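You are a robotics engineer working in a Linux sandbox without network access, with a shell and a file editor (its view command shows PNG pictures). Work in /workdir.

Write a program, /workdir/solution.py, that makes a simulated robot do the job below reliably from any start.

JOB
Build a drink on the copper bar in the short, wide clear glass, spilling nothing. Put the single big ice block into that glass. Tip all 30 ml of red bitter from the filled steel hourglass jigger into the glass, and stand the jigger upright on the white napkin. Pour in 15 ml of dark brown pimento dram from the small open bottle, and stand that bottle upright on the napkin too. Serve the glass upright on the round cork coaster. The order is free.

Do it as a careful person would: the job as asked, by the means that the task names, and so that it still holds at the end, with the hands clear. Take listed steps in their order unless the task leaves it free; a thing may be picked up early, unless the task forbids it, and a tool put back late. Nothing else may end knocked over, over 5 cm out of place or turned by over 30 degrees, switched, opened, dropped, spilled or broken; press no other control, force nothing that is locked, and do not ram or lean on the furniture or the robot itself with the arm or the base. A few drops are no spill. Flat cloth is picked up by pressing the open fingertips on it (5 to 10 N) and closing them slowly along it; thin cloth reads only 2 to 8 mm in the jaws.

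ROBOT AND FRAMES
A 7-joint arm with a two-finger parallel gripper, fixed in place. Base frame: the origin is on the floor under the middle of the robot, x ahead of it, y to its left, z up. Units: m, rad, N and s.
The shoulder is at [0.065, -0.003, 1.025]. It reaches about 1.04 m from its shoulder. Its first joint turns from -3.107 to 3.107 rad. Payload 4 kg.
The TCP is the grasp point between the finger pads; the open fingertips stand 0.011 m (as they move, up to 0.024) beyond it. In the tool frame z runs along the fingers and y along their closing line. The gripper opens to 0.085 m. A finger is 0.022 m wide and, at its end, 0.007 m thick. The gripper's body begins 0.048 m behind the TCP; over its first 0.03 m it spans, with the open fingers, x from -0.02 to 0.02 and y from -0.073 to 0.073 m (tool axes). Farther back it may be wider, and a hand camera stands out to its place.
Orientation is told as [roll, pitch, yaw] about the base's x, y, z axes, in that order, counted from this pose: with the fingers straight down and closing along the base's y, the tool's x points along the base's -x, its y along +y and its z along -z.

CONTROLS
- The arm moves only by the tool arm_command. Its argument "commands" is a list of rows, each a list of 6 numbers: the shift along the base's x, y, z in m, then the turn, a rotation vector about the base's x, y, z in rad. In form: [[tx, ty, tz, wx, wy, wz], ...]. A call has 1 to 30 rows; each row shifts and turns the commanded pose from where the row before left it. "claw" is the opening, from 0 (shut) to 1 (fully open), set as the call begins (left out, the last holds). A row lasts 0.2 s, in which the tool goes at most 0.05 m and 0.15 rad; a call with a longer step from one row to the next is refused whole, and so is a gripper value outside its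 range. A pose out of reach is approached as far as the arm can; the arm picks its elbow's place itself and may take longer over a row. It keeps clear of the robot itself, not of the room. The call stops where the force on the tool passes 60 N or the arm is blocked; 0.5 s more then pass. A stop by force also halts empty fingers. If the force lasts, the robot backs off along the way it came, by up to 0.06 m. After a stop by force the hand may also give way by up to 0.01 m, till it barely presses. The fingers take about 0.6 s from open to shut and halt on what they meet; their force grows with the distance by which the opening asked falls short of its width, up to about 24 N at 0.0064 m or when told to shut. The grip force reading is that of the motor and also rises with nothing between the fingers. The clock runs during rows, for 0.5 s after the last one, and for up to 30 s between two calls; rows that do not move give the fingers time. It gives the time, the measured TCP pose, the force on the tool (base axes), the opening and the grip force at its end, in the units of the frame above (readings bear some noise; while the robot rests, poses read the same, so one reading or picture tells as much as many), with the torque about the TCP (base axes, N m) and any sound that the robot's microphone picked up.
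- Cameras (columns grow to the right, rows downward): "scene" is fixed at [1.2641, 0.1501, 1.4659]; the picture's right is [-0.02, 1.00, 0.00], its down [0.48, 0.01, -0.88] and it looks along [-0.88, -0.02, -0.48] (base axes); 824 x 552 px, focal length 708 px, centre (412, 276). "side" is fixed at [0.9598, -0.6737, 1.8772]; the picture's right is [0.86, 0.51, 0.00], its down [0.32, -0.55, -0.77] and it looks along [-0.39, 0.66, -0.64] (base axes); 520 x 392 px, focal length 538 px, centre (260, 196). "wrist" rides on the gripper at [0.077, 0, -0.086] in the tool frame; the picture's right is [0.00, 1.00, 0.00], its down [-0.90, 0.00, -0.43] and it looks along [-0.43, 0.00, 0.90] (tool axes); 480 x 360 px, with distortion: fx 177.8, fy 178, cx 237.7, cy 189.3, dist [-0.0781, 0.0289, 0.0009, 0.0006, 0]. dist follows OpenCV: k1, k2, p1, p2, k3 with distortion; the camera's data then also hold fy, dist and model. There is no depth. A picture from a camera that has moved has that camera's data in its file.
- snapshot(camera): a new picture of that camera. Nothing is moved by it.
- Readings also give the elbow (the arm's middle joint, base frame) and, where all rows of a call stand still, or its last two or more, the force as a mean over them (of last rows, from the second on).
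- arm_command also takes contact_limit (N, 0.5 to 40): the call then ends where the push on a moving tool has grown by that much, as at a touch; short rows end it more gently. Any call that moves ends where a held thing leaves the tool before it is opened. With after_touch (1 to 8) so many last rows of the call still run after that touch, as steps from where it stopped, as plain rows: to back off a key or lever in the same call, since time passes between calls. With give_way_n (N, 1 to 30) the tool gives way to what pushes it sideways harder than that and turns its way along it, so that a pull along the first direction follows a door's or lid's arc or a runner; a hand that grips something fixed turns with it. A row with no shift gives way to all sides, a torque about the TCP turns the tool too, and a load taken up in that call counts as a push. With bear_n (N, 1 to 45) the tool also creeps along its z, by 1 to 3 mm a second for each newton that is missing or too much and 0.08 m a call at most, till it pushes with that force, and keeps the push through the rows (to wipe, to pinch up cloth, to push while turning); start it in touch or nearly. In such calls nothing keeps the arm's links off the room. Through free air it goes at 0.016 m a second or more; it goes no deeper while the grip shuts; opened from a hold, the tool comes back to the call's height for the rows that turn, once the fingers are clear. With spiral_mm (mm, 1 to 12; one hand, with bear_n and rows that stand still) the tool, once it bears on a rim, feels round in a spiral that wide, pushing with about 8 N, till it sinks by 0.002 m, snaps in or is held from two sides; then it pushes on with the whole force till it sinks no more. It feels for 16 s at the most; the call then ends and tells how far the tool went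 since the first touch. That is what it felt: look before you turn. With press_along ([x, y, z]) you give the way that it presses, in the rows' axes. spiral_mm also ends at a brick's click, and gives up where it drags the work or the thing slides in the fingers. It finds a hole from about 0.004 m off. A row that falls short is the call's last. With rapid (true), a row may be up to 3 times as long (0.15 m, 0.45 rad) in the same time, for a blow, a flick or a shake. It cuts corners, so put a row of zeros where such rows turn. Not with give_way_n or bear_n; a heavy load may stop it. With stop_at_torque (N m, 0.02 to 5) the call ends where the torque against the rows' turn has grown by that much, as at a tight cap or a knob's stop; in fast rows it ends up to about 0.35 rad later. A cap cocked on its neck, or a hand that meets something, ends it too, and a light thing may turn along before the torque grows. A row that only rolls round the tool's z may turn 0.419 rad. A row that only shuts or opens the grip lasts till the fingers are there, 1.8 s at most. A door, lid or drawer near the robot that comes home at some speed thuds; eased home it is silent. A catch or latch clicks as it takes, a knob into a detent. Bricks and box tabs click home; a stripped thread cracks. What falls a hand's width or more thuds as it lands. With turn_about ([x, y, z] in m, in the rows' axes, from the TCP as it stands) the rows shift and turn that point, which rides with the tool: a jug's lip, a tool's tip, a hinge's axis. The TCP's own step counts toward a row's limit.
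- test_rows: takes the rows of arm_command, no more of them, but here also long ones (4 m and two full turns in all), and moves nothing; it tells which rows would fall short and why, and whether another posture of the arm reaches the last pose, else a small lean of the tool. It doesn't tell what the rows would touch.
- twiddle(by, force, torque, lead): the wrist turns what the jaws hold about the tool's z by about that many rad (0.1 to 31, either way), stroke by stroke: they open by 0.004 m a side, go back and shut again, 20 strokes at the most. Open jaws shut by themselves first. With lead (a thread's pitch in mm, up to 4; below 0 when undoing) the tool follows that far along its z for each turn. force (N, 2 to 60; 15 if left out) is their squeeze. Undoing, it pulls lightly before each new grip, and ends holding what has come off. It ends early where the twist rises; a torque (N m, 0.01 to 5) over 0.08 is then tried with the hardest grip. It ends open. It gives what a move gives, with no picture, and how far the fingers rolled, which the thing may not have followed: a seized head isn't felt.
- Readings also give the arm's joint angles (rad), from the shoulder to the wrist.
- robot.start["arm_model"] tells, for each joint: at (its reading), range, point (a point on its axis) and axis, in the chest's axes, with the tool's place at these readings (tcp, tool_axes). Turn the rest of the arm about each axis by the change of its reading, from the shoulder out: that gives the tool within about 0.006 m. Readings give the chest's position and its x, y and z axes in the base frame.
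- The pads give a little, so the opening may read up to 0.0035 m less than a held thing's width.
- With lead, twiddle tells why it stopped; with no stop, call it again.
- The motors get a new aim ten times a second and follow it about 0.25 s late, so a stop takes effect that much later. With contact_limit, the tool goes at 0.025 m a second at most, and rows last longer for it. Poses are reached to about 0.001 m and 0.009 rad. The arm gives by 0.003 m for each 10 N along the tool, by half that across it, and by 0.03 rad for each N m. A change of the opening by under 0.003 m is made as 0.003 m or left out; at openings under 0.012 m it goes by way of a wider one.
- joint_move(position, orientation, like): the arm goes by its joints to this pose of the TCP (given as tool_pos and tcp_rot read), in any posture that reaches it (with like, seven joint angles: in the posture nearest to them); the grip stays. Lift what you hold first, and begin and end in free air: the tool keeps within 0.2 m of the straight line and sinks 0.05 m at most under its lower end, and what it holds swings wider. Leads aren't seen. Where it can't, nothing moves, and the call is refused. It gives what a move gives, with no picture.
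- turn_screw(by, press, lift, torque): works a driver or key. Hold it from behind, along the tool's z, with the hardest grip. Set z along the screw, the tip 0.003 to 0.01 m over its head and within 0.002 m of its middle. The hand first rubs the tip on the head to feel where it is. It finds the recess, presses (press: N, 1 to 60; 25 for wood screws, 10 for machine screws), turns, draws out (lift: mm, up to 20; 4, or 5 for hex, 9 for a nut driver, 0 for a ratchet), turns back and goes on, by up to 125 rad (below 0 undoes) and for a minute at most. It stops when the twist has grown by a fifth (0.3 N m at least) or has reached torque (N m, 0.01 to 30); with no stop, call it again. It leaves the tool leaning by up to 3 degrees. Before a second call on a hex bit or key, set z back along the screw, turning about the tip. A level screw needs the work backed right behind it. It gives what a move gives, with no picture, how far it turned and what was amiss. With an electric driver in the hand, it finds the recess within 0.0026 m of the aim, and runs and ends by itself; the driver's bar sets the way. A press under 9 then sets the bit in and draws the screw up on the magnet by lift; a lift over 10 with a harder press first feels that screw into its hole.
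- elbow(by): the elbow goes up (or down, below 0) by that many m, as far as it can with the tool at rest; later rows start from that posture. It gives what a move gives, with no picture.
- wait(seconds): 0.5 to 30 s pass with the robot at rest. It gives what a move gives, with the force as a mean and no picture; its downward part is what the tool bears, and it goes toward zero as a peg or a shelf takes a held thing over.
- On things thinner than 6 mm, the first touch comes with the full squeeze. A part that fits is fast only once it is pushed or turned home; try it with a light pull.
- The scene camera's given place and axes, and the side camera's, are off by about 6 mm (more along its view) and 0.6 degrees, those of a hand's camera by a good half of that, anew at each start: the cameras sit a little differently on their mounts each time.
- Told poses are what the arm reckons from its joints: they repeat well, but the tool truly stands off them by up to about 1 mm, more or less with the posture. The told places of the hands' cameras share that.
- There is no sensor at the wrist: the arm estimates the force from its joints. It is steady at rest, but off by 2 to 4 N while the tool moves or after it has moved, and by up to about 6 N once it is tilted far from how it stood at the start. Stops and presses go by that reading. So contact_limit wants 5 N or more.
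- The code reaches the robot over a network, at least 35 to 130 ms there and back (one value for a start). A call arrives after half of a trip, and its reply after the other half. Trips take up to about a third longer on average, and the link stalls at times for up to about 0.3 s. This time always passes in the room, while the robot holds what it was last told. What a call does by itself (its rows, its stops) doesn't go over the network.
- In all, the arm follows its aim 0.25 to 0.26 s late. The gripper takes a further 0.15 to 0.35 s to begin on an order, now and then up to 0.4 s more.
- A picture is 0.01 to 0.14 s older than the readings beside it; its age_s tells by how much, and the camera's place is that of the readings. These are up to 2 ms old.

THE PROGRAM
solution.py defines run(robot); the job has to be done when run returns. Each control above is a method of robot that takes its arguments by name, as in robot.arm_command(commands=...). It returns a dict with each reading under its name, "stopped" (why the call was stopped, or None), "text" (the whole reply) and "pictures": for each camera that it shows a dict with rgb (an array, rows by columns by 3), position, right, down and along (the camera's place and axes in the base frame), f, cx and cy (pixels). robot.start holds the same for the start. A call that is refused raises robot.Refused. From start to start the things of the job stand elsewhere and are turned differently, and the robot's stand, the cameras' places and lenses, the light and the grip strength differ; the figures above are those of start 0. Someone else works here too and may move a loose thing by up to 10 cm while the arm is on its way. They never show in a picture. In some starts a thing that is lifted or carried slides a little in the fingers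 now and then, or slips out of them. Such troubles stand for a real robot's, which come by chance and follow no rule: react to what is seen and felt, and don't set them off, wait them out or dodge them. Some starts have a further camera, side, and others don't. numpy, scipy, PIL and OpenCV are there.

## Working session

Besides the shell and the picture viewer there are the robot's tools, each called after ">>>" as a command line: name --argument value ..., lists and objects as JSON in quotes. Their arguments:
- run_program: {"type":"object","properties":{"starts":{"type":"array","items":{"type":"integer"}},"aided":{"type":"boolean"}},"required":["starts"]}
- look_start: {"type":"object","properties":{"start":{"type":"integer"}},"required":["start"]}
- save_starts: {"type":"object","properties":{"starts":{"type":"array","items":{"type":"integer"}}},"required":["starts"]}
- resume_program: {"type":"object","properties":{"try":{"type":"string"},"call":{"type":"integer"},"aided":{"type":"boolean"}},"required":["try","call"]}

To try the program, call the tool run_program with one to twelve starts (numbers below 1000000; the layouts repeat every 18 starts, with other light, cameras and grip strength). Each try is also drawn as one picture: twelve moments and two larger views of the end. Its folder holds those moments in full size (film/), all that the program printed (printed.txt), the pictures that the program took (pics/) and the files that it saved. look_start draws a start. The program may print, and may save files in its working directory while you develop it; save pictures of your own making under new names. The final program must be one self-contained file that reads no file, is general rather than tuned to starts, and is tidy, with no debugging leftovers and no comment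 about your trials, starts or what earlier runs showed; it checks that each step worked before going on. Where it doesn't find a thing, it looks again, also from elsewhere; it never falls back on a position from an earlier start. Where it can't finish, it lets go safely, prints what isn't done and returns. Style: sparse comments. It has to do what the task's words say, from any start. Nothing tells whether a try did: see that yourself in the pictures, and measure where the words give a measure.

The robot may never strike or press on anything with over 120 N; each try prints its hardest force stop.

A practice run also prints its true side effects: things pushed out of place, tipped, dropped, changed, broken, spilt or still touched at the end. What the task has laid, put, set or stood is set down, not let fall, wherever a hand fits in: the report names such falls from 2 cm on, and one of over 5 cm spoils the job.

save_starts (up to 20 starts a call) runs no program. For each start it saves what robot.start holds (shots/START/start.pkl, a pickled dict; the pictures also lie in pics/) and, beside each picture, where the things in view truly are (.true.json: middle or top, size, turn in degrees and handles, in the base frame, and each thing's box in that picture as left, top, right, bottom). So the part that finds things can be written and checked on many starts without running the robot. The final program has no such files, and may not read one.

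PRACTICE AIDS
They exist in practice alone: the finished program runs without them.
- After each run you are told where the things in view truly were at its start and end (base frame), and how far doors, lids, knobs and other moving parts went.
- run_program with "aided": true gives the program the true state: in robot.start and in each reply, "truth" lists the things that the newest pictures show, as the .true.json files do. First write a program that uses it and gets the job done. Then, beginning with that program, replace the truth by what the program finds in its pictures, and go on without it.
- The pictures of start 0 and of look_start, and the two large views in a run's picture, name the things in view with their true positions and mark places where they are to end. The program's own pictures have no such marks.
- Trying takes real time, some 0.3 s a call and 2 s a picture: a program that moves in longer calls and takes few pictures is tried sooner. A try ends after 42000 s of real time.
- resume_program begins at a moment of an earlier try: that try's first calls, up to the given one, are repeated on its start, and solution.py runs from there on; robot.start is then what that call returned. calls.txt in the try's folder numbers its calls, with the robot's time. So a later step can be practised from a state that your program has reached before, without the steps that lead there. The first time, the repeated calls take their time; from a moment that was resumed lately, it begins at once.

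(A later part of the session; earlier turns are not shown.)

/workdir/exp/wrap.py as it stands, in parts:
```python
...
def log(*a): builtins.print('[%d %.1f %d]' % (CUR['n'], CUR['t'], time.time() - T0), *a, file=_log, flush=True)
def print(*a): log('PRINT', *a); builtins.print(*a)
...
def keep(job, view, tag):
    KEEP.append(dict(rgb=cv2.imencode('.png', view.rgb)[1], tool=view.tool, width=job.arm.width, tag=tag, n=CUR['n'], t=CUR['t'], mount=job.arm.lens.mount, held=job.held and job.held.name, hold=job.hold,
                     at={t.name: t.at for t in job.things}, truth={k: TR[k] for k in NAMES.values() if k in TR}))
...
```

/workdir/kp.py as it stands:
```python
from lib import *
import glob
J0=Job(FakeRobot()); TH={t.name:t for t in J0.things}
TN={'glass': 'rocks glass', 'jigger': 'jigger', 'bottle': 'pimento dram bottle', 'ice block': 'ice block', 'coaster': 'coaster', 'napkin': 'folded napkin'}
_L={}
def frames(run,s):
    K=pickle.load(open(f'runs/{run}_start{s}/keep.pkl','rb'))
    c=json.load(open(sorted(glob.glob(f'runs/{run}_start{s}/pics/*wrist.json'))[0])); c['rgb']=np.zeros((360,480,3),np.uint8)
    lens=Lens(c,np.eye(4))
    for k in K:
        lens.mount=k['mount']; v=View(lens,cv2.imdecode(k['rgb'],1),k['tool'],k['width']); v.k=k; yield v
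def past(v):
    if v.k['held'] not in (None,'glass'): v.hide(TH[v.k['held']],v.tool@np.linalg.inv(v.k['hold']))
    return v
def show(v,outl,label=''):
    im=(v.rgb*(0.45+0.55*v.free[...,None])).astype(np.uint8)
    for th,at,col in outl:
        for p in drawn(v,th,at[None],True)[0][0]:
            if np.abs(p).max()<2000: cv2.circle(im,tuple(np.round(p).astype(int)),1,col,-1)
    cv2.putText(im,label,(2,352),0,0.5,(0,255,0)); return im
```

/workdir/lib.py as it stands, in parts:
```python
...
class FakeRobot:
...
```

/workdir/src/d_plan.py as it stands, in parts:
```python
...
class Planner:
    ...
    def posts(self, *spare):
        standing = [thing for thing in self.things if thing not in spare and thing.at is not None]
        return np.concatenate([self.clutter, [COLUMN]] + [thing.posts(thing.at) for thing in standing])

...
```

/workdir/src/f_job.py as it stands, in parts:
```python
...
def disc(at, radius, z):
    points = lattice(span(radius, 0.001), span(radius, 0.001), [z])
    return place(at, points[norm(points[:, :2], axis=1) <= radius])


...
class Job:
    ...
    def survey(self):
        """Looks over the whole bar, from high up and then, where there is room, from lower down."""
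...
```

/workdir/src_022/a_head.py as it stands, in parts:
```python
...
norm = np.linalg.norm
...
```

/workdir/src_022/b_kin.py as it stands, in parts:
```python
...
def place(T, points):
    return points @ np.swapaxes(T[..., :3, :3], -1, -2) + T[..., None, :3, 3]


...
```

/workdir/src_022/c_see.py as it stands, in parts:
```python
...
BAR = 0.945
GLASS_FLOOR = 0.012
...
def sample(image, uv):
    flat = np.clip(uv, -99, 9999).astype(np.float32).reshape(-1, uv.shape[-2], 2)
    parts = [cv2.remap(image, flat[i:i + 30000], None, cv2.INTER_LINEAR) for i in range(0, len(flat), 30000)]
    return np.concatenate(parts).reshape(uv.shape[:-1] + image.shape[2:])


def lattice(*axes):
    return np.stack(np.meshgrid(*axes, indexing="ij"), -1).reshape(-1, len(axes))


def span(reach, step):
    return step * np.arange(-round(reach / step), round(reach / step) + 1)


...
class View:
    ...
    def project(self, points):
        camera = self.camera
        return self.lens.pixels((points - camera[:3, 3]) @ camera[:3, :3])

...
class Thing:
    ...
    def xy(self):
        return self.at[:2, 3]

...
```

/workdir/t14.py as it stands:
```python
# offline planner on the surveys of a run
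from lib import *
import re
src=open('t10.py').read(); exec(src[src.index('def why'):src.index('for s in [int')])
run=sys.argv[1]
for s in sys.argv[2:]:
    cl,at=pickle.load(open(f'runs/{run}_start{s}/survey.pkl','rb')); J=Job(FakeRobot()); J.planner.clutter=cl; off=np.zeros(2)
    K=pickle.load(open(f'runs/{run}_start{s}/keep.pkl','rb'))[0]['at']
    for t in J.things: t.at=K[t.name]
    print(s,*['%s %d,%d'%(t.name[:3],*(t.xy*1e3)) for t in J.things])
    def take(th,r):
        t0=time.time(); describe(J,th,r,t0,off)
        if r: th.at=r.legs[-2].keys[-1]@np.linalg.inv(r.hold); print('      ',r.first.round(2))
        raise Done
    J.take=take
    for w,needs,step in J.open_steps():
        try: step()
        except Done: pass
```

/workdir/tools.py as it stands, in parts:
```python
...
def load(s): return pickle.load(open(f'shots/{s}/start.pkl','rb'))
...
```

```bash
cd /workdir; cat t10.py | head -40; cat lib.py; cat src/b_kin.py
```

```text
from lib import *
out=pickle.load(open('rims.pkl','rb'))
def why(l,off):
    path=np.concatenate([l.keys[:1],resample(l.keys,.015,.1)]); o=[]
    for nm,S,P in (('H',hand_spheres(round(l.opening,3)),l.posts),('L',l.load,l.load_posts)):
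        if S is None: continue
        g=gaps(place(path,S[:,:3]),S[:,3],P); i,j=np.unravel_index(g.argmin(),g.shape); o.append((g.min(),'%s%d@%d%%(%d,%d)'%(nm,g.min()*1e3,100*i/len(path),*((P[j,:2]-off)*1e3))))
    return min(o)[1] if min(o)[0]<.016 else '-'
def describe(J,th,r,t0,off):
    if r is None: print('  ',th.name,'NONE',round(time.time()-t0,1)); return
    g=r.legs[1].keys[-1]; az=lambda T:round(np.degrees(np.arctan2(T[1,0]+T[1,2],T[0,0]+T[0,2])))
    print('  ',th.name[:6],'%.2f'%r.cost,'p',round(np.degrees(np.arccos(min(1,-g[2,2])))),'az',az(g),*[why(l,off) for l in r.legs],
      'h',[round(float(max((k@np.linalg.inv(r.hold))[2,3] for k in l.keys)-BAR),3) for l in r.legs[2:] if l.load is not None and len(l.keys)>5 and not l.curve],[(round(np.degrees(l.curve.args[2])),round(np.degrees(l.curve.args[3]))) for l in r.legs if l.curve],'end',az(r.legs[-2].keys[-1]),round(time.time()-t0,1))
class Done(Exception): pass
for s in [int(a) for a in sys.argv[1:]] or out:
    a,b,tr=out[s]; J=Job(FakeRobot()); TH=things(J)
    for n,t in TH.items():
        t.at=pose(np.r_[tr[n]['centre'][:2],BAR],turn(rad(tr[n]['yaw'])*UP) if t.square else np.eye(3)); b=b[~t.explains(b)]
    J.planner.clutter=clutter_posts(b); off=np.array(tr['mixing tin']['centre'][:2])-[.378,.046]
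    print(s,*['%s %d,%d'%(t.name[:3],*((t.xy-off)*1e3)) for t in J.things])
    def take(th,*stages):
        t0=time.time(); r=J.planner.pick_up(th,stages); describe(J,th,r,t0,off)
        if r: th.at=r.legs[-2].keys[-1]@np.linalg.inv(r.hold)
        raise Done
    J.take=take
    for w,needs,step in J.open_steps():
        try: step()
        except Done: pass
from dev import *
DRY=True
for f in ('a_head','b_kin','c_see','d_plan','e_arm','f_job'): exec(compile(open(f'/workdir/src/{f}.py').read(),f,'exec'))
NAMES={'rocks glass':'glass','jigger':'jigger','pimento dram bottle':'bottle','ice block':'ice','coaster':'coaster','folded napkin':'napkin'}
class FakeRobot:
    Refused=KeyError
    def __init__(s,n=0): s.start=load(n)
def things(J=None):
    J=J or Job(FakeRobot()); return {k:getattr(J,v) for k,v in NAMES.items()}
def load_views(s,run='018'):
    W=[p for p in data(s,run) if p['cam']=='wrist' and p['read']]; lens=Lens(W[0],toolpose(W[0]['read']))
    V=[View(lens,p['rgb'],toolpose(p['read']),p['read']['width']) for p in W]
    for v,p in zip(V,W): v.tag=p['tag']; v.truth=p['truth']
    return lens,V,W[-1]['truth']
# ---------------------------------------------------------------- poses and kinematics

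def turn(vector):
    return Rotation.from_rotvec(vector).as_matrix()


def pose(position, axes=np.eye(3)):
    T = np.eye(4)
    T[:3, :3], T[:3, 3] = axes, position
    return T


def heading(az):
    return np.array([np.cos(az), np.sin(az), 0.0])


def aim(az, pitch):
    """Tool axes with the fingers pitched up from straight down towards az, the camera on top."""
    return turn(az * UP) @ turn([0, -pitch, 0]) @ np.diag([1.0, -1.0, -1.0])


def shifted(T, shift):
    return pose(T[:3, 3] + shift, T[:3, :3])


def place(T, points):
    return points @ np.swapaxes(T[..., :3, :3], -1, -2) + T[..., None, :3, 3]


def difference(A, B):
    """Shift and rotation vector that lead from poses A to poses B."""
    R = B[..., :3, :3] @ np.swapaxes(A[..., :3, :3], -1, -2)
    spin = Rotation.from_matrix(R.reshape(-1, 3, 3)).as_rotvec().reshape(R.shape[:-1])
    return np.concatenate([B[..., :3, 3] - A[..., :3, 3], spin], -1)


def resample(keys, step, swing, ease=0, parts=1):
    """Poses along the polyline of key poses, at most step and swing apart, eased in and out."""
    keys = np.asarray(keys)
    d = difference(keys[:-1], keys[1:])
    cost = np.maximum(np.maximum(norm(d[:, :3], axis=1) / step, norm(d[:, 3:], axis=1) / swing), 1e-6)
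    marks = np.r_[0, np.cumsum(cost)]
    n = int(marks[-1] + ease) + parts
    k = np.arange(n) + 0.5
    speed = np.minimum(1, np.minimum(k, n - k) / max(ease, 1e-6))
    at = np.cumsum(speed) / speed.sum() * marks[-1]
    i = np.clip(np.searchsorted(marks, at) - 1, 0, len(d) - 1)
    part = d[i] * ((at - marks[i]) / cost[i])[:, None]
    out = keys[i].copy()
    out[:, :3, 3] += part[:, :3]
    out[:, :3, :3] = turn(part[:, 3:]) @ out[:, :3, :3]
    return out


class Chain:
    """The arm's kinematics, for many postures at once."""

    def __init__(self, start):
        model, chest = start["arm_model"], np.array(start["chest position"])
        self.zero, self.limits = np.array(model["at"]), np.array(model["range"])
        self.points = np.array(model["point"]) + chest
        self.axes = np.array(model["axis"]) / norm(model["axis"], axis=1)[:, None]
        self.tool = pose(model["tcp"] + chest, Rotation.from_matrix(np.array(model["tool_axes"]).T).as_matrix())
        self.wrist = place(np.linalg.inv(self.tool), self.points[5:6])[0]
        self.skew = np.cross(np.eye(3), self.axes[:, None, :])

    def forward(self, q):
        """Tool poses, and a point and the axis of each joint."""
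        n = len(q)
        R, t = np.broadcast_to(np.eye(3), (n, 3, 3)), np.zeros((n, 3))
        points, axes = np.empty((n, 7, 3)), np.empty((n, 7, 3))
        for i, K in enumerate(self.skew):
            points[:, i], axes[:, i] = R @ self.points[i] + t, R @ self.axes[i]
            a = (q[:, i] - self.zero[i])[:, None, None]
            R = R @ (np.eye(3) + np.sin(a) * K + (1 - np.cos(a)) * (K @ K))
            t = points[:, i] - R @ self.points[i]
        T = np.zeros((n, 4, 4))
        T[:, :3, :3], T[:, :3, 3], T[:, 3, 3] = R, t, 1
        return T @ self.tool, points, axes

    def approach(self, q, goals, steps):
        """Least joint motion towards the goals, as the arm itself chooses it; also what is left over."""
        for _ in range(steps):
            T, points, axes = self.forward(q)
            miss = difference(T, goals)
            J = np.concatenate([np.cross(axes, T[:, None, :3, 3] - points), axes], -1)
            dq = (J @ np.linalg.solve(np.swapaxes(J, 1, 2) @ J + 1e-5 * np.eye(6), miss[..., None]))[..., 0]
            q = q + dq / np.maximum(1, np.abs(dq).max(1, keepdims=True) / 0.5)
        return q, np.abs(miss).max(1)

    def slack(self, q):
        return np.minimum(q - self.limits[:, 0], self.limits[:, 1] - q).min(-1)

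    def follow(self, q, paths):
        """Joint paths along tool paths, and how well each keeps off limits and singularities (rad)."""
        n = max(len(p) for p in paths)
        goals = np.array([np.concatenate([p, np.repeat(p[-1:], n - len(p), 0)]) for p in paths])
        Q, good = [], np.full(len(q), np.inf)
        for k in range(n):
            new, miss = self.approach(q, goals[:, k], 4)
            jump = np.abs(new - q).max(1)
            good = np.minimum(good, np.where(miss < 2e-3, np.minimum(self.slack(new), 0.55 - jump), -1))
            q = new
            Q.append(q)
        return np.stack(Q, 1), good

    def postures(self, goals):
        """Elbow-up postures for each goal pose, as (index of the goal, joint angles)."""
        seeds = np.array([[j1, 0.3, j3, 1.6, 0, j6, 0] for j6 in (1.0, -1.0)
                          for j1, j3 in ((0, 0), (0.5, 0.6), (-0.5, -0.6), (0.8, 0), (-0.8, 0))])
        index = np.repeat(np.arange(len(goals)), len(seeds))
        goals = np.asarray(goals)[index]
        q = np.tile(seeds, (len(index) // len(seeds), 1))
        wrist = place(goals, self.wrist[None])[:, 0]
        q[:, 0] += np.arctan2(wrist[:, 1], np.maximum(wrist[:, 0] - self.points[0, 0], 0.1))
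        q, miss = self.approach(q, goals, 25)
        q = (q + np.pi) % (2 * np.pi) - np.pi
        ok = (miss < 1e-3) & (self.slack(q) > 0.04) & (self.forward(q)[1][:, 3, 2] > self.points[1, 2] + 0.2)
        return index[ok], q[ok]
```

```bash
cd /workdir; (python t14.py 022 0 2 3 5 9 10 12 13 14 > /tmp/p1.txt 2>&1 &) ; python t14.py 022 15 16 17 > /tmp/p2.txt 2>&1; python t14.py 023 1 4 6 7 8 11 >> /tmp/p2.txt 2>&1; sleep 20; cat /tmp/p1.txt /tmp/p2.txt | grep -v "^       \["| cut -c1-170
```

```text
0 coa 519,19 nap 625,425 gla 420,161 bot 487,-184 jig 373,298 ice 702,166
   glass 0.66 p 0 az 28 - - - - - h [0.042] [] end 30 0.0
   bottle 2.05 p 70 az 8 H15@87%(487,-184) - - - - - H15@0%(661,471) h [0.061, 0.113] [(82, -42)] end 90 0.0
   jigger 1.68 p 56 az 1 H13@75%(373,298) - - H11@12%(519,19) - - H13@0%(570,355) h [0.042, 0.05] [(-65, 0)] end 30 0.0
   ice bl 1.24 p 10 az -3 - - - L6@61%(519,19) - - h [0.042] [] end 62 0.0
2 coa 630,-71 nap 757,246 gla 495,21 bot 596,-335 jig 469,238 ice 649,28
   glass 1.95 p 15 az -92 H15@90%(495,21) - L-2@0%(477,-54) - H15@0%(630,-71) h [0.135] [] end -90 0.0
   bottle 1.77 p 77 az -22 H13@88%(596,-335) - - - - - H13@0%(798,247) h [0.061, 0.107] [(80, -42)] end 30 0.0
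   jigger 2.13 p 56 az 68 H13@75%(469,238) - - H11@12%(630,-71) - - H13@0%(697,180) h [0.042, 0.062] [(68, 0)] end 0 0.0
   ice bl 0.96 p 0 az -90 - - - L6@61%(630,-71) - - h [0.042] [] end -97 0.0
3 coa 556,15 nap 703,327 gla 471,161 bot 553,-261 jig 397,278 ice 567,119
   glass 1.10 p 0 az 28 - - L15@86%(567,119) - - h [0.042] [] end -60 0.0
   bottle 2.54 p 70 az -30 H15@87%(553,-261) - - - - - H15@0%(744,329) h [0.061, 0.136] [(81, -42)] end 30 0.0
   jigger 2.52 p 56 az 135 H13@75%(397,278) - - H11@12%(556,15) - - H13@0%(643,261) h [0.066, 0.067] [(92, 0)] end 30 0.0
   ice bl 0.94 p 0 az -60 - - - L6@61%(556,15) - - h [0.042] [] end -88 0.0
5 coa 580,-69 nap 697,242 gla 470,62 bot 550,-199 jig 404,227 ice 573,33
   glass 1.08 p 0 az 37 - - L15@86%(573,33) - - h [0.042] [] end 120 0.0
   bottle 1.65 p 77 az 8 H13@88%(550,-199) - - - - - H13@0%(729,267) h [0.061, 0.112] [(79, -42)] end 30 0.0
   jigger 2.03 p 56 az 68 H13@75%(404,227) - H13@60%(427,-52) H11@12%(580,-69) - - H13@0%(687,153) h [0.042, 0.05] [(82, 0)] end 90 0.0
   ice bl 0.86 p 0 az -60 - - - L6@61%(580,-69) - - h [0.042] [] end -68 0.0
9 coa 579,-130 nap 682,339 gla 525,132 bot 555,-336 jig 440,188 ice 563,36
   glass 0.74 p 0 az -61 - - - - - h [0.042] [] end -60 0.0
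   bottle 2.05 p 77 az -15 H13@88%(555,-336) - - - - - H13@0%(711,367) h [0.061, 0.157] [(65, -42)] end 60 0.0
   jigger 2.26 p 56 az 61 H13@75%(440,188) - - H11@12%(579,-130) - - H13@0%(680,250) h [0.042, 0.072] [(68, 0)] end 60 0.0
   ice bl 0.90 p 0 az -120 - - - L6@61%(579,-130) - - h [0.042] [] end -104 0.0
10 coa 558,9 nap 673,354 gla 460,178 bot 549,-135 jig 467,301 ice 592,138
   glass 1.16 p 0 az -55 - - - - - h [0.142] [] end -60 0.0
   bottle 2.06 p 70 az 23 H15@87%(549,-135) - - - - - H15@0%(730,358) h [0.061, 0.124] [(66, -42)] end 60 0.0
   jigger 1.62 p 56 az -7 H13@75%(467,301) - - H11@12%(558,9) - - H13@0%(631,307) h [0.042, 0.05] [(-74, 0)] end 0 0.0
   ice bl 0.93 p 0 az -56 - - - L6@61%(558,9) - - h [0.042] [] end -89 0.0
12 coa 579,-69 nap 686,280 gla 470,62 bot 550,-200 jig 399,180 ice 604,58
   glass 0.69 p 0 az 29 - - - - - h [0.042] [] end 30 0.0
   bottle 1.75 p 77 az 8 H13@88%(550,-200) - - - - - H13@0%(718,306) h [0.061, 0.113] [(79, -42)] end 90 0.0
   jigger 1.86 p 56 az -22 H13@75%(399,180) - - H11@12%(579,-69) - - H13@0%(677,191) h [0.042, 0.05] [(-68, 0)] end 0 0.0
   ice bl 0.89 p 0 az -110 - - - L6@61%(579,-69) - - h [0.042] [] end -98 0.0
13 coa 529,29 nap 648,460 gla 410,267 bot 472,-331 jig 306,325 ice 526,125
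   glass 0.92 p 0 az -76 - - - - - h [0.042] [] end -90 0.0
   bottle 2.72 p 70 az -97 H15@87%(472,-331) - - H3@34%(526,125) - - H15@0%(701,482) h [0.073, 0.069] [(-113, 42)] end 30 0.0
   jigger 2.13 p 56 az 128 H13@75%(306,325) - - H11@12%(529,29) - - H13@0%(624,401) h [0.042, 0.062] [(71, 0)] end 60 0.0
   ice bl 0.87 p 0 az -72 - - - L6@61%(529,29) - - h [0.042] [] end -86 0.0
14 coa 629,29 nap 732,379 gla 520,161 bot 598,-134 jig 457,313 ice 648,129
   glass 1.25 p 0 az 111 - - - - - h [0.141] [] end 120 0.0
   bottle 1.60 p 77 az 15 H13@88%(598,-134) - - - - - H13@0%(789,371) h [0.061, 0.124] [(75, -42)] end 30 0.0
   jigger 2.18 p 56 az 68 H13@75%(457,313) - - H11@12%(629,29) - - H13@0%(681,341) h [0.042, 0.062] [(78, 0)] end 0 0.0
   ice bl 0.94 p 0 az -90 - - - L6@61%(629,29) - - h [0.042] [] end -87 0.0
15 coa 580,-19 nap 675,412 gla 471,112 bot 540,-214 jig 469,212 ice 561,110
   glass 1.32 p 0 az 43 - - - - - h [0.141] [] end 30 0.0
   bottle 1.88 p 77 az 8 H13@88%(540,-214) - - - - - H13@0%(702,463) h [0.061, 0.126] [(77, -42)] end 90 0.0
   jigger 2.26 p 66 az -14 H14@75%(469,212) - - L8@17%(561,110) - - H14@0%(634,333) h [0.042, 0.05] [(-55, 0)] end 30 0.0
   ice bl 0.86 p 0 az -97 - - - L6@61%(580,-19) - - h [0.042] [] end -92 0.0
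16 coa 620,6 nap 743,320 gla 521,161 bot 592,-170 jig 449,219 ice 612,114
   glass 1.39 p 0 az -69 - - - - - h [0.142] [] end -60 0.0
   bottle 1.72 p 77 az 8 H13@88%(592,-170) - - - - - H13@0%(801,315) h [0.061, 0.137] [(73, -42)] end 30 0.0
   jigger 2.53 p 56 az -21 H13@75%(449,219) - L10@96%(612,114) H4@10%(620,6) L10@0%(612,114) - H13@0%(695,280) h [0.042, 0.05] [(-119, 45)] end 0 0.0
   ice bl 0.90 p 0 az -84 - - - L6@61%(620,6) - - h [0.042] [] end -89 0.0
17 coa 606,-130 nap 718,271 gla 521,62 bot 585,-359 jig 450,256 ice 682,85
   glass 0.67 p 0 az 28 - - - - - h [0.042] [] end 30 0.0
   bottle 2.16 p 77 az -45 H13@88%(585,-359) - - - - - H13@0%(776,273) h [0.061, 0.161] [(59, -42)] end 30 0.0
   jigger 2.12 p 56 az 83 H13@75%(450,256) - - H11@12%(606,-130) - - H13@0%(629,268) h [0.042, 0.074] [(62, 0)] end 60 0.0
   ice bl 1.02 p 0 az -137 - - - L6@61%(606,-130) - - h [0.042] [] end -103 0.0
1 coa 580,-19 nap 692,403 gla 470,111 bot 535,-222 jig 426,263 ice 609,84
   glass 0.75 p 0 az 36 - - - - - h [0.042] [] end 30 0.0
   bottle 1.82 p 77 az 0 H13@88%(535,-222) - - - - - H13@0%(727,424) h [0.061, 0.108] [(77, -42)] end 60 0.0
   jigger 1.86 p 56 az -7 H13@75%(426,263) - - H11@12%(580,-19) - - H13@0%(672,316) h [0.042, 0.05] [(-62, 0)] end 0 0.0
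   ice bl 0.95 p 0 az -55 - - - L6@61%(580,-19) - - h [0.042] [] end -62 0.0
4 coa 572,73 nap 689,332 gla 462,205 bot 542,-262 jig 518,284 ice 698,127
   glass 0.63 p 0 az 14 - - - - - h [0.042] [] end 0 0.0
   bottle 1.57 p 70 az -7 H15@87%(542,-262) - - - - - H15@0%(716,383) h [0.061, 0.069] [(125, -42)] end 60 0.0
   jigger 1.73 p 56 az 0 H13@75%(518,284) - - H11@12%(572,73) - - H13@0%(629,312) h [0.042, 0.05] [(-59, 0)] end 60 0.0
   ice block NONE 0.0
6 coa 589,49 nap 683,350 gla 445,196 bot 531,-124 jig 467,325 ice 575,147
   glass 1.20 p 0 az 119 - - - - - h [0.142] [] end 120 0.0
   bottle 1.63 p 77 az 15 H13@88%(531,-124) - - - - - H13@0%(716,374) h [0.061, 0.069] [(77, -42)] end 90 0.0
   jigger 2.33 p 56 az 105 H13@75%(467,325) - - H11@12%(589,49) - - H13@0%(669,262) h [0.066, 0.067] [(88, 0)] end 90 0.0
   ice bl 0.86 p 0 az -90 - - - L6@61%(589,49) - - h [0.042] [] end -85 0.0
7 coa 498,-36 nap 622,339 gla 415,171 bot 497,-174 jig 411,341 ice 685,142
   glass 0.65 p 0 az 126 - - - - - h [0.042] [] end 120 0.0
   bottle 1.73 p 77 az 15 H13@88%(497,-174) - - - - - H13@0%(653,388) h [0.061, 0.125] [(67, -42)] end 60 0.0
   jigger 2.25 p 56 az 91 H13@75%(411,341) - - H11@12%(498,-36) - - H13@0%(574,264) h [0.042, 0.069] [(63, 0)] end 60 0.0
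   ice bl 1.11 p 0 az -122 - - - L6@61%(498,-36) - - h [0.042] [] end -125 0.0
8 coa 583,-34 nap 674,390 gla 470,161 bot 535,-162 jig 467,316 ice 621,172
   glass 0.67 p 0 az 28 - - - - - h [0.042] [] end 30 0.0
   bottle 2.11 p 77 az 8 H13@88%(535,-162) - - - - - H13@0%(713,377) h [0.061, 0.162] [(61, -42)] end 90 0.0
   jigger 1.79 p 56 az 1 H13@75%(467,316) - - H11@12%(583,-34) - - H13@15%(595,350) h [0.042, 0.05] [(-79, 0)] end 30 0.0
   ice bl 0.92 p 0 az -100 - - - L6@61%(583,-34) - - h [0.042] [] end -94 0.0
11 coa 529,-20 nap 640,301 gla 420,111 bot 499,-149 jig 351,115 ice 549,79
   glass 1.59 p 0 az -152 - - L11@0%(351,115) - - h [0.135] [] end -150 0.0
   bottle 1.91 p 77 az 30 H13@88%(499,-149) - - - - - H13@0%(661,355) h [0.061, 0.125] [(70, -42)] end 90 0.0
   jigger 1.67 p 56 az -37 H13@75%(351,115) - - H11@12%(529,-20) - - H13@0%(606,219) h [0.042, 0.05] [(-55, 0)] end 0 0.0
   ice bl 0.83 p 0 az -90 - - - L6@61%(529,-20) - - h [0.042] [] end -92 0.0
```

```bash
cd /workdir; cat h1.py h7.py; cat > h8.py <<'E'
from kp import *
ML={7:13,8:13,11:15,19:13,21:11,24:14,26:13,28:12,6:0}
rows=[]
for s,ml in ML.items():
    V=[v for v in frames('023',s)]
    tl=lambda v:np.degrees(np.arccos((v.tool@np.linalg.inv(v.k['hold']))[2,2]))
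    C=[v for v in V if v.k['held']=='bottle' and v.k['tag'] in('covered','look') and abs(tl(v)-68)<1.5]
    fin=[v for v in V if v.k['tag']=='final']
    sel=[C[0]]+C[-7:]+fin[:1]
    ims=[]
    for v in sel:
        g=v.k['at']['glass']; P=place(g,lattice(span(.04,.0005),span(.04,.0005),[GLASS_FLOOR])); im=sample(v.rgb,v.project(P)).reshape(161,161,3).copy()
        cv2.putText(im,'%d %dml %.0f'%(s,ml,v.k['t']),(2,12),0,.4,(0,255,0)); ims.append(im)
    while len(ims)<9: ims.append(ims[0]*0)
    rows.append(np.hstack(ims))
cv2.imwrite('v/a.png',np.vstack(rows)[...,::-1])
E
python h8.py
```

```text
from kp import *
import tools
def crop(v,n=130,R=.05):
    g=v.k['at']['glass']; uv=v.project(disc(g,R*.76,GLASS_FLOOR)); lo=uv.min(0); hi=uv.max(0); c=(lo+hi)/2; h=(hi-lo).max()/2+2
    M=np.array([[2*h/n,0,c[0]-h],[0,2*h/n,c[1]-h]]); return cv2.warpAffine(v.rgb,M,(n,n),flags=cv2.INTER_NEAREST|cv2.WARP_INVERSE_MAP)
def tilt(v): return np.degrees(np.arccos((v.tool@np.linalg.inv(v.k['hold']))[2,2]))
if __name__=='__main__':
  run=sys.argv[1]; rows=[]
  for s in sys.argv[2:]:
    F=[v for v in frames(run,s) if v.k['held']=='bottle' and v.k['tag'] in('look','covered') and tilt(v)>60]
    hi=[v for v in F if tilt(v)>75]; pre=[v for v in hi if tilt(v)<88][-1]
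    pick=[F[0],hi[0],pre]+hi[-3:]+F[-3:]; row=[]
    for v in pick:
        im=crop(v).copy(); cv2.putText(im,'%s %.0f'%(s,tilt(v)),(2,12),0,.4,(0,255,0)); row.append(im)
    rows.append(np.hstack(row))
  cv2.imwrite('v/a.png',np.vstack(rows)[...,::-1])
import pickle,numpy as np
D=pickle.load(open('gauge22.pkl','rb'))
def tones(c): return np.log(c[c.min(1)<200]+4.)
for s,o in D.items():
    cork=np.median(tones(o[0][2]),0); L=[]
    for f in (lambda r,g,b:g-r<-.13,lambda r,g,b:g-r<-.2,lambda r,g,b:g-r<-.3,lambda r,g,b:(g-r<-.2)|(g<-.9)):
        x=np.array([f(*(tones(c)-cork).T).mean() for t,_,c,_ in o]); t=np.array([a[0] for a in o]); dry=(t>75)&(t<85.5)
        L.append('%2.0f %2.0f-%2.0f [%2.0f %2.0f %2.0f]'%(x[0]*100,x[dry].min()*100,x[dry].max()*100,*x[-3:]*100))
    print('%2d'%s,np.exp(cork).astype(int),'%.2f'%min(a[3] for a in o),' | '.join(L))
```

View /workdir/v/a.png

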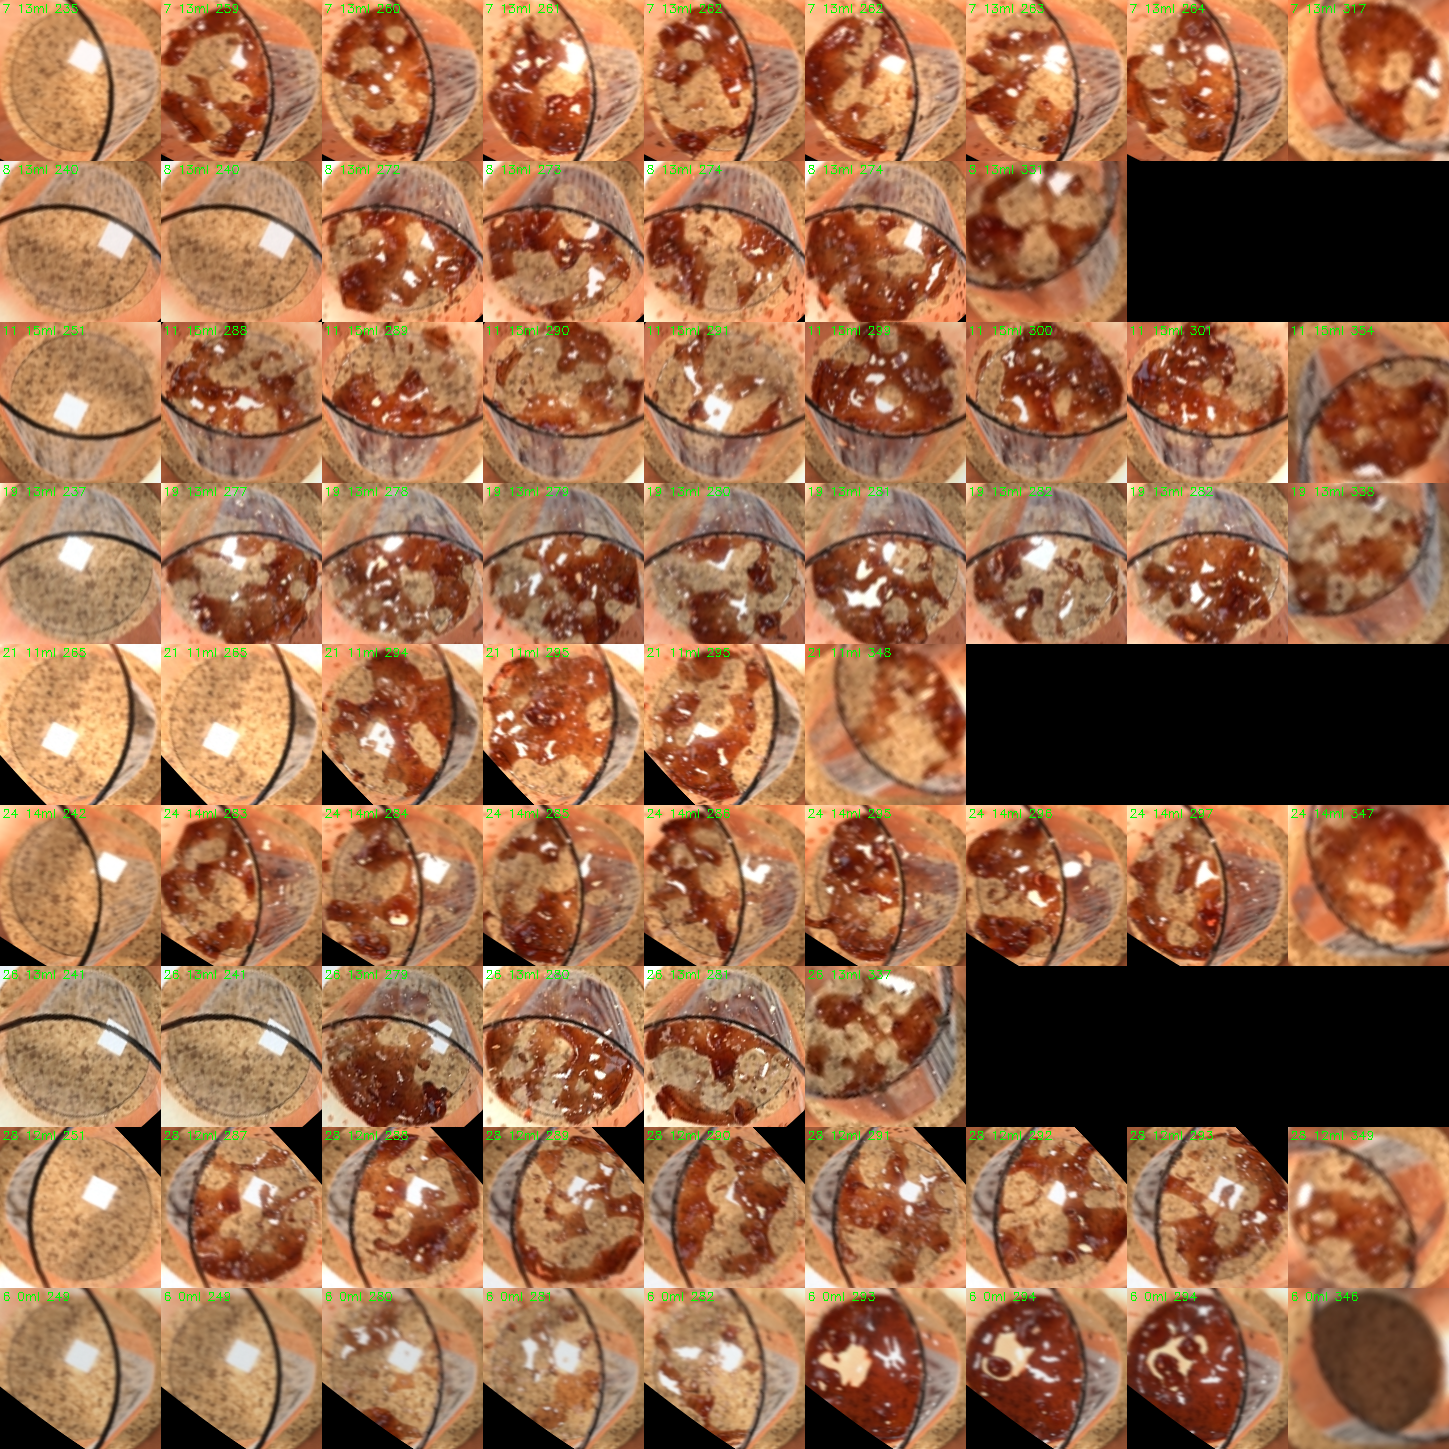

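```bash
cd /workdir; cat > h9.py <<'E'
from kp import *
ML={('023',7):13,('023',8):13,('023',11):15,('023',19):13,('023',21):11,('023',24):14,('023',26):13,('023',28):12,('022',0):12,('022',13):15,('023',6):0,('022',9):0,
('022',2):0,('022',3):0,('022',5):0,('022',10):0,('022',12):0,('022',14):0,('022',15):0,('022',16):0,('022',17):0}
D={}
for (run,s),ml in ML.items():
    V=[v for v in frames(run,s)]
    tl=lambda v:np.degrees(np.arccos((v.tool@np.linalg.inv(v.k['hold']))[2,2]))
    C=[v for v in V if v.k['held']=='bottle' and v.k['tag'] in('covered','look') and abs(tl(v)-68)<1.5]
    groups=[[C[0]]]
    for v in C[1:]:
        if v.k['t']-groups[-1][-1].k['t']>2.5: groups.append([])
        groups[-1].append(v)
    def px(v):
        past(v); P=disc(v.k['at']['glass'],.03,GLASS_FLOOR); uv=v.project(P); return sample(v.rgb,uv),sample(v.free,uv)>.99
    D[run,s]=ml,[[px(v) for v in g] for g in groups]
pickle.dump(D,open('gauge23.pkl','wb'))
E
python h9.py; cat > h10.py <<'E'
import pickle,numpy as np
D=pickle.load(open('gauge23.pkl','rb'))
def tones(c,f): c=c[f]; return np.log(c[c.min(1)<200]+4.)
F={'chr.2':lambda r,g,b:(g-r<-.2).mean(),'chr.3':lambda r,g,b:(g-r<-.3).mean(),'g<-.4':lambda r,g,b:(g<-.4).mean(),'-g':lambda r,g,b:-g.mean(),'-b':lambda r,g,b:-b.mean(),'r-g':lambda r,g,b:(r-g).mean(),'r-b':lambda r,g,b:(r-b).mean(),'-g+':lambda r,g,b:np.maximum(0,-g-.2).mean(),'b<-.5':lambda r,g,b:(b<-.5).mean()}
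print(' '*22,*['%7s'%k for k in F]); X=[];Y=[];S=[]
for k,(ml,G) in D.items():
    cork=np.median(tones(*G[0][0]),0)
    for g in G[1:]:
        x=np.array([[f(*(tones(*p)-cork).T) for f in F.values()] for p in g])
        if g is G[-1] and ml and k!=('022',13): X.append(x.mean(0)); Y.append(ml); S.append(x.std(0,ddof=1))
        print(k[0],'%2d'%k[1],'%2d'%(ml if g is G[-1] else -1),'n',len(g),'R%3d'%np.exp(cork[0]),'   ',*['%7.2f'%a for a in x.mean(0)])
X,Y=np.array(X),np.array(Y)
print('corr',np.round([np.corrcoef(x,Y)[0,1] for x in X.T],2)); print('frame noise/mean',np.round(np.mean(S,0)/X.mean(0),2)); print('cv of x/ml',np.round((X/Y[:,None]).std(0)/(X/Y[:,None]).mean(0),2))
E
python h10.py
```

```text
                         chr.2   chr.3   g<-.4      -g      -b     r-g     r-b     -g+   b<-.5
023  7 13 n 7 R208        0.41    0.31    0.40    0.35    0.41    0.21    0.26    0.25    0.36
023  8 13 n 4 R188        0.45    0.37    0.45    0.40    0.49    0.25    0.34    0.30    0.42
023 11 -1 n 7 R184        0.36    0.27    0.37    0.32    0.35    0.19    0.22    0.23    0.32
023 11 15 n 3 R184        0.57    0.48    0.60    0.58    0.70    0.33    0.44    0.43    0.52
023 19 -1 n 7 R178        0.31    0.22    0.33    0.30    0.32    0.15    0.17    0.20    0.29
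023 19 13 n 7 R178        0.42    0.32    0.44    0.41    0.46    0.22    0.27    0.29    0.39
023 21 11 n 3 R237        0.55    0.46    0.61    0.56    0.68    0.27    0.39    0.41    0.56
023 24 -1 n 7 R191        0.37    0.25    0.35    0.33    0.38    0.18    0.23    0.23    0.32
023 24 14 n 3 R191        0.49    0.34    0.44    0.42    0.47    0.24    0.29    0.29    0.38
023 26 13 n 3 R175        0.46    0.35    0.44    0.45    0.57    0.26    0.39    0.33    0.41
023 28 12 n 7 R202        0.43    0.32    0.48    0.43    0.50    0.20    0.27    0.30    0.43
022  0 12 n 3 R189        0.40    0.27    0.36    0.30    0.38    0.19    0.27    0.21    0.35
022 13 15 n 3 R181        0.71    0.59    0.72    0.72    0.96    0.40    0.63    0.56    0.68
023  6 -1 n 3 R181        0.12    0.04    0.12    0.09    0.06    0.05    0.01    0.07    0.11
023  6  0 n 3 R181        0.68    0.61    0.71    0.75    0.81    0.45    0.51    0.62    0.63
022  9  0 n 3 R219        0.69    0.59    0.72    0.72    0.77    0.39    0.44    0.54    0.61
022  2 -1 n 3 R203        0.29    0.18    0.30    0.27    0.32    0.14    0.19    0.18    0.29
022  2  0 n 3 R203        0.35    0.22    0.33    0.30    0.35    0.17    0.22    0.21    0.30
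022  3  0 n 3 R161        0.50    0.40    0.50    0.46    0.56    0.26    0.36    0.34    0.47
022  5  0 n 3 R202        0.40    0.31    0.40    0.41    0.47    0.22    0.28    0.31    0.36
022 10 -1 n 3 R226        0.31    0.22    0.40    0.39    0.45    0.16    0.21    0.26    0.36
022 10  0 n 3 R226        0.53    0.46    0.62    0.62    0.75    0.28    0.41    0.45    0.58
022 12  0 n 3 R203        0.40    0.30    0.42    0.39    0.44    0.21    0.26    0.26    0.37
022 14 -1 n 3 R188        0.17    0.08    0.19    0.17    0.17    0.09    0.08    0.11    0.15
022 14 -1 n 3 R188        0.33    0.19    0.32    0.30    0.33    0.15    0.19    0.19    0.28
022 14  0 n 3 R188        0.37    0.22    0.33    0.31    0.34    0.17    0.20    0.21    0.29
022 15  0 n 3 R202        0.56    0.44    0.56    0.55    0.64    0.29    0.38    0.41    0.49
022 16 -1 n 3 R187        0.30    0.22    0.33    0.31    0.36    0.15    0.20    0.21    0.30
022 16  0 n 3 R187        0.51    0.42    0.53    0.50    0.65    0.28    0.43    0.36    0.50
022 17  0 n 3 R211        0.54    0.44    0.61    0.61    0.72    0.31    0.42    0.44    0.53
corr [ 0.32  0.24  0.04  0.2   0.13  0.52  0.28  0.22 -0.08]
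frame noise/mean [0.15 0.19 0.16 0.18 0.19 0.13 0.17 0.19 0.16]
cv of x/ml [0.14 0.2  0.21 0.21 0.23 0.15 0.2  0.23 0.21]
```

```bash
cd /workdir; sed -i 's|past(v); P=disc(v.k\[.at.\]\[.glass.\],.03,GLASS_FLOOR); uv=v.project(P); return sample(v.rgb,uv),sample(v.free,uv)>.99|past(v); g=v.k["at"]["glass"]; P=disc(g,.034,GLASS_FLOOR); uv=v.project(P); eye=v.camera[:3,3]; top=P+(eye-P)*(.083-GLASS_FLOOR)/(eye[2]-P[0,2]); return sample(v.rgb,uv),sample(v.free,uv)>.99,norm(P[:,:2]-g[:2,3],axis=1),norm(top[:,:2]-g[:2,3],axis=1)|' h9.py; python h9.py; cat > h10.py <<'E'
import pickle,numpy as np,sys
D=pickle.load(open('gauge23.pkl','rb'))
F={'chr.13':lambda r,g,b:(g-r<-.13).mean(),'chr.2':lambda r,g,b:(g-r<-.2).mean(),'chr.3':lambda r,g,b:(g-r<-.3).mean(),'g<-.4':lambda r,g,b:(g<-.4).mean(),'-g':lambda r,g,b:-g.mean(),'-b':lambda r,g,b:-b.mean(),'r-g':lambda r,g,b:(r-g).mean(),'r-b':lambda r,g,b:(r-b).mean(),'-g+':lambda r,g,b:np.maximum(0,-g-.2).mean()}
for R,RT in ((.03,.034),(.033,.034),(.026,.034)):
    def tones(c,f,r,rt): c=c[f&(r<R)&(rt<RT)]; return np.log(c[c.min(1)<200]+4.)
    show=R==.03
    print(R,RT,' '*14,*['%7s'%k for k in F]); X=[];Y=[];S=[]
    for k,(ml,G) in D.items():
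        cork=np.median(tones(*G[0][0]),0); c,f,r,rt=G[0][0]
        for g in G[1:]:
            x=np.array([[f_(*(tones(*p)-cork).T) for f_ in F.values()] for p in g])
            if g is G[-1] and ml and k!=('022',13): X.append(x.mean(0)); Y.append(ml); S.append(x.std(0,ddof=1))
            if show: print(k[0],'%2d'%k[1],'%2d'%(ml if g is G[-1] else -1),'n',len(g),'R%3d'%np.exp(cork[0]),'%.2f'%(f&(rt<RT))[r<R].mean(),*['%7.2f'%a for a in x.mean(0)])
    X,Y=np.array(X),np.array(Y)
    print('corr',np.round([np.corrcoef(x,Y)[0,1] for x in X.T],2)); print('frame noise/mean',np.round(np.mean(S,0)/X.mean(0),2)); print('cv of x/ml',np.round((X/Y[:,None]).std(0)/(X/Y[:,None]).mean(0),2))
E
python h10.py
```

```text
0.03 0.034                 chr.13   chr.2   chr.3   g<-.4      -g      -b     r-g     r-b     -g+
023  7 13 n 7 R207 0.64    0.56    0.50    0.40    0.44    0.37    0.49    0.25    0.37    0.28
023  8 13 n 4 R187 0.66    0.61    0.55    0.47    0.49    0.42    0.57    0.29    0.44    0.32
023 11 -1 n 7 R183 0.67    0.49    0.43    0.33    0.39    0.33    0.41    0.21    0.29    0.24
023 11 15 n 3 R183 0.67    0.73    0.68    0.59    0.65    0.63    0.83    0.38    0.58    0.49
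023 19 -1 n 7 R176 0.67    0.45    0.38    0.28    0.36    0.32    0.38    0.18    0.25    0.22
023 19 13 n 7 R176 0.67    0.60    0.53    0.43    0.50    0.46    0.58    0.28    0.40    0.34
023 21 11 n 3 R239 0.86    0.64    0.59    0.49    0.61    0.56    0.71    0.28    0.43    0.40
023 24 -1 n 7 R184 0.53    0.53    0.47    0.38    0.44    0.38    0.49    0.24    0.35    0.29
023 24 14 n 3 R184 0.53    0.65    0.59    0.48    0.53    0.47    0.60    0.31    0.44    0.35
023 26 13 n 3 R175 0.62    0.61    0.55    0.46    0.49    0.49    0.68    0.32    0.51    0.38
023 28 12 n 7 R205 0.86    0.51    0.45    0.33    0.46    0.41    0.51    0.21    0.30    0.29
022  0 12 n 3 R187 0.77    0.53    0.45    0.33    0.38    0.32    0.43    0.21    0.32    0.23
022 13 15 n 3 R184 0.80    0.77    0.73    0.65    0.74    0.77    1.03    0.42    0.69    0.61
023  6 -1 n 3 R181 0.75    0.21    0.14    0.05    0.12    0.08    0.06    0.05    0.03    0.06
023  6  0 n 3 R181 0.75    0.81    0.77    0.73    0.78    0.84    0.94    0.53    0.63    0.71
022  9  0 n 3 R214 0.65    0.88    0.84    0.76    0.85    0.83    0.93    0.48    0.58    0.66
022  2 -1 n 3 R195 0.65    0.44    0.38    0.26    0.34    0.29    0.36    0.17    0.24    0.20
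022  2  0 n 3 R195 0.65    0.47    0.39    0.28    0.36    0.31    0.37    0.19    0.26    0.23
022  3  0 n 3 R163 0.83    0.61    0.54    0.44    0.52    0.49    0.61    0.28    0.41    0.36
022  5  0 n 3 R198 0.61    0.58    0.52    0.45    0.50    0.49    0.62    0.29    0.42    0.39
022 10 -1 n 3 R230 0.80    0.40    0.32    0.24    0.39    0.37    0.44    0.16    0.23    0.25
022 10  0 n 3 R230 0.80    0.66    0.60    0.52    0.65    0.63    0.81    0.31    0.48    0.47
022 12  0 n 3 R199 0.60    0.58    0.50    0.40    0.47    0.43    0.52    0.26    0.36    0.30
022 14 -1 n 3 R181 0.61    0.27    0.20    0.12    0.20    0.17    0.19    0.10    0.12    0.12
022 14 -1 n 3 R181 0.61    0.46    0.38    0.26    0.35    0.31    0.37    0.18    0.24    0.21
022 14  0 n 3 R181 0.61    0.46    0.39    0.28    0.36    0.29    0.36    0.19    0.25    0.22
022 15  0 n 3 R197 0.58    0.69    0.64    0.54    0.61    0.60    0.78    0.35    0.53    0.46
022 16 -1 n 3 R188 0.68    0.41    0.34    0.26    0.34    0.29    0.38    0.17    0.25    0.21
022 16  0 n 3 R188 0.68    0.66    0.59    0.50    0.57    0.52    0.73    0.32    0.52    0.38
022 17  0 n 3 R208 0.64    0.73    0.67    0.56    0.65    0.64    0.84    0.36    0.57    0.48
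corr [0.64 0.62 0.61 0.34 0.38 0.44 0.73 0.65 0.48]
frame noise/mean [0.16 0.18 0.2  0.19 0.22 0.21 0.17 0.19 0.23]
cv of x/ml [0.09 0.11 0.15 0.16 0.19 0.19 0.14 0.16 0.2 ]
0.033 0.034                 chr.13   chr.2   chr.3   g<-.4      -g      -b     r-g     r-b     -g+
corr [0.69 0.66 0.65 0.42 0.46 0.49 0.77 0.67 0.56]
frame noise/mean [0.15 0.17 0.19 0.18 0.21 0.21 0.16 0.18 0.23]
cv of x/ml [0.08 0.1  0.13 0.14 0.16 0.16 0.11 0.14 0.16]
0.026 0.034                 chr.13   chr.2   chr.3   g<-.4      -g      -b     r-g     r-b     -g+
corr [0.55 0.53 0.55 0.27 0.3  0.38 0.65 0.61 0.4 ]
frame noise/mean [0.17 0.19 0.22 0.2  0.22 0.22 0.19 0.21 0.24]
cv of x/ml [0.12 0.14 0.19 0.2  0.23 0.22 0.18 0.2  0.24]
```

```bash
cd /workdir; cp -r src src_023; cat > t15.py <<'E'
from lib import *
import heapq
ims=[]
for run,s in (('022',2),('023',6),('022',10),('023',11),('022',14),('022',15),('022',16),('022',3)):
    cl,at=pickle.load(open(f'runs/{run}_start{s}/survey.pkl','rb')); J=Job(FakeRobot()); J.planner.clutter=cl
    K=pickle.load(open(f'runs/{run}_start{s}/keep.pkl','rb'))[0]['at']
    for t in J.things: t.at=K[t.name]
    P=J.planner.posts(J.glass); P=P[P[:,3]>BAR+.04]
    xs=np.arange(.25,.85,.002); ys=np.arange(-.3,.5,.002); G=lattice(xs,ys)
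    c=(norm(G[:,None]-P[:,:2],axis=-1)-P[:,2]-.0385).min(1).reshape(len(xs),len(ys))
    ij=lambda xy:(int((xy[0]-.25)/.002+.5),int((xy[1]+.3)/.002+.5)); a,b=ij(J.glass.xy),ij(J.coaster.xy)
    near=norm(G-J.glass.xy,axis=1).reshape(c.shape)<.01
    out=[]
    for lim in (.1,.2):
        d=(J.coaster.xy-J.glass.xy); d/=norm(d); cor=(np.abs((G-J.glass.xy)@[-d[1],d[0]])<lim).reshape(c.shape)&((G-J.glass.xy)@d>-.01).reshape(c.shape)
        for th in np.arange(.03,-.03,-.001):
            L=ndimage.label(((c>th)|near)&cor)[0]
            if L[a]==L[b] and L[a]: break
        out.append(round(th*1e3))
    print(s,out,'start gap %.0f'%(c[a]*1e3),[tuple(np.round((p-[0,0,0,BAR])*1e3).astype(int)) for p in P if norm(p[:2]-J.glass.xy)<.16 and p[2]>.025].__repr__().replace('np.int64',''))
    im=np.full((300,400,3),255,np.uint8); f=lambda xy:(int((xy[1]+.3)/.002),int((xy[0]-.25)/.002))
    for p in P: cv2.circle(im,f(p),int(p[2]/.002),(0,0,0),1)
    cv2.circle(im,f(J.glass.xy),19,(255,0,0),2); cv2.circle(im,f(J.coaster.xy),25,(0,150,0),2); cv2.putText(im,str(s),(5,20),0,.6,(0,0,255)); ims.append(im)
cv2.imwrite('v/a.png',np.vstack([np.hstack(ims[:4]),np.hstack(ims[4:])]))
E
python t15.py
```

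```text
2 [9, 9] start gap -1 [((478), (-55), (42), (131)), ((650), (29), (31), (62))]
6 [13, 29] start gap 69 [((428), (48), (42), (131)), ((428), (48), (42), (65)), ((576), (148), (31), (62))]
10 [17, 30] start gap 54 [((428), (48), (42), (131)), ((428), (45), (42), (65)), ((592), (138), (31), (62))]
11 [19, 21] start gap 10 [((378), (-2), (42), (137)), ((549), (79), (31), (62))]
14 [18, 30] start gap 42 [((478), (48), (42), (131)), ((649), (130), (31), (62))]
15 [11, 11] start gap 20 [((428), (-2), (42), (131)), ((561), (110), (31), (62))]
16 [-1, 26] start gap 32 [((478), (45), (42), (131)), ((478), (45), (42), (53)), ((612), (114), (31), (62))]
3 [2, 22] start gap 35 [((428), (48), (42), (131)), ((428), (45), (42), (65)), ((567), (119), (31), (62))]
```

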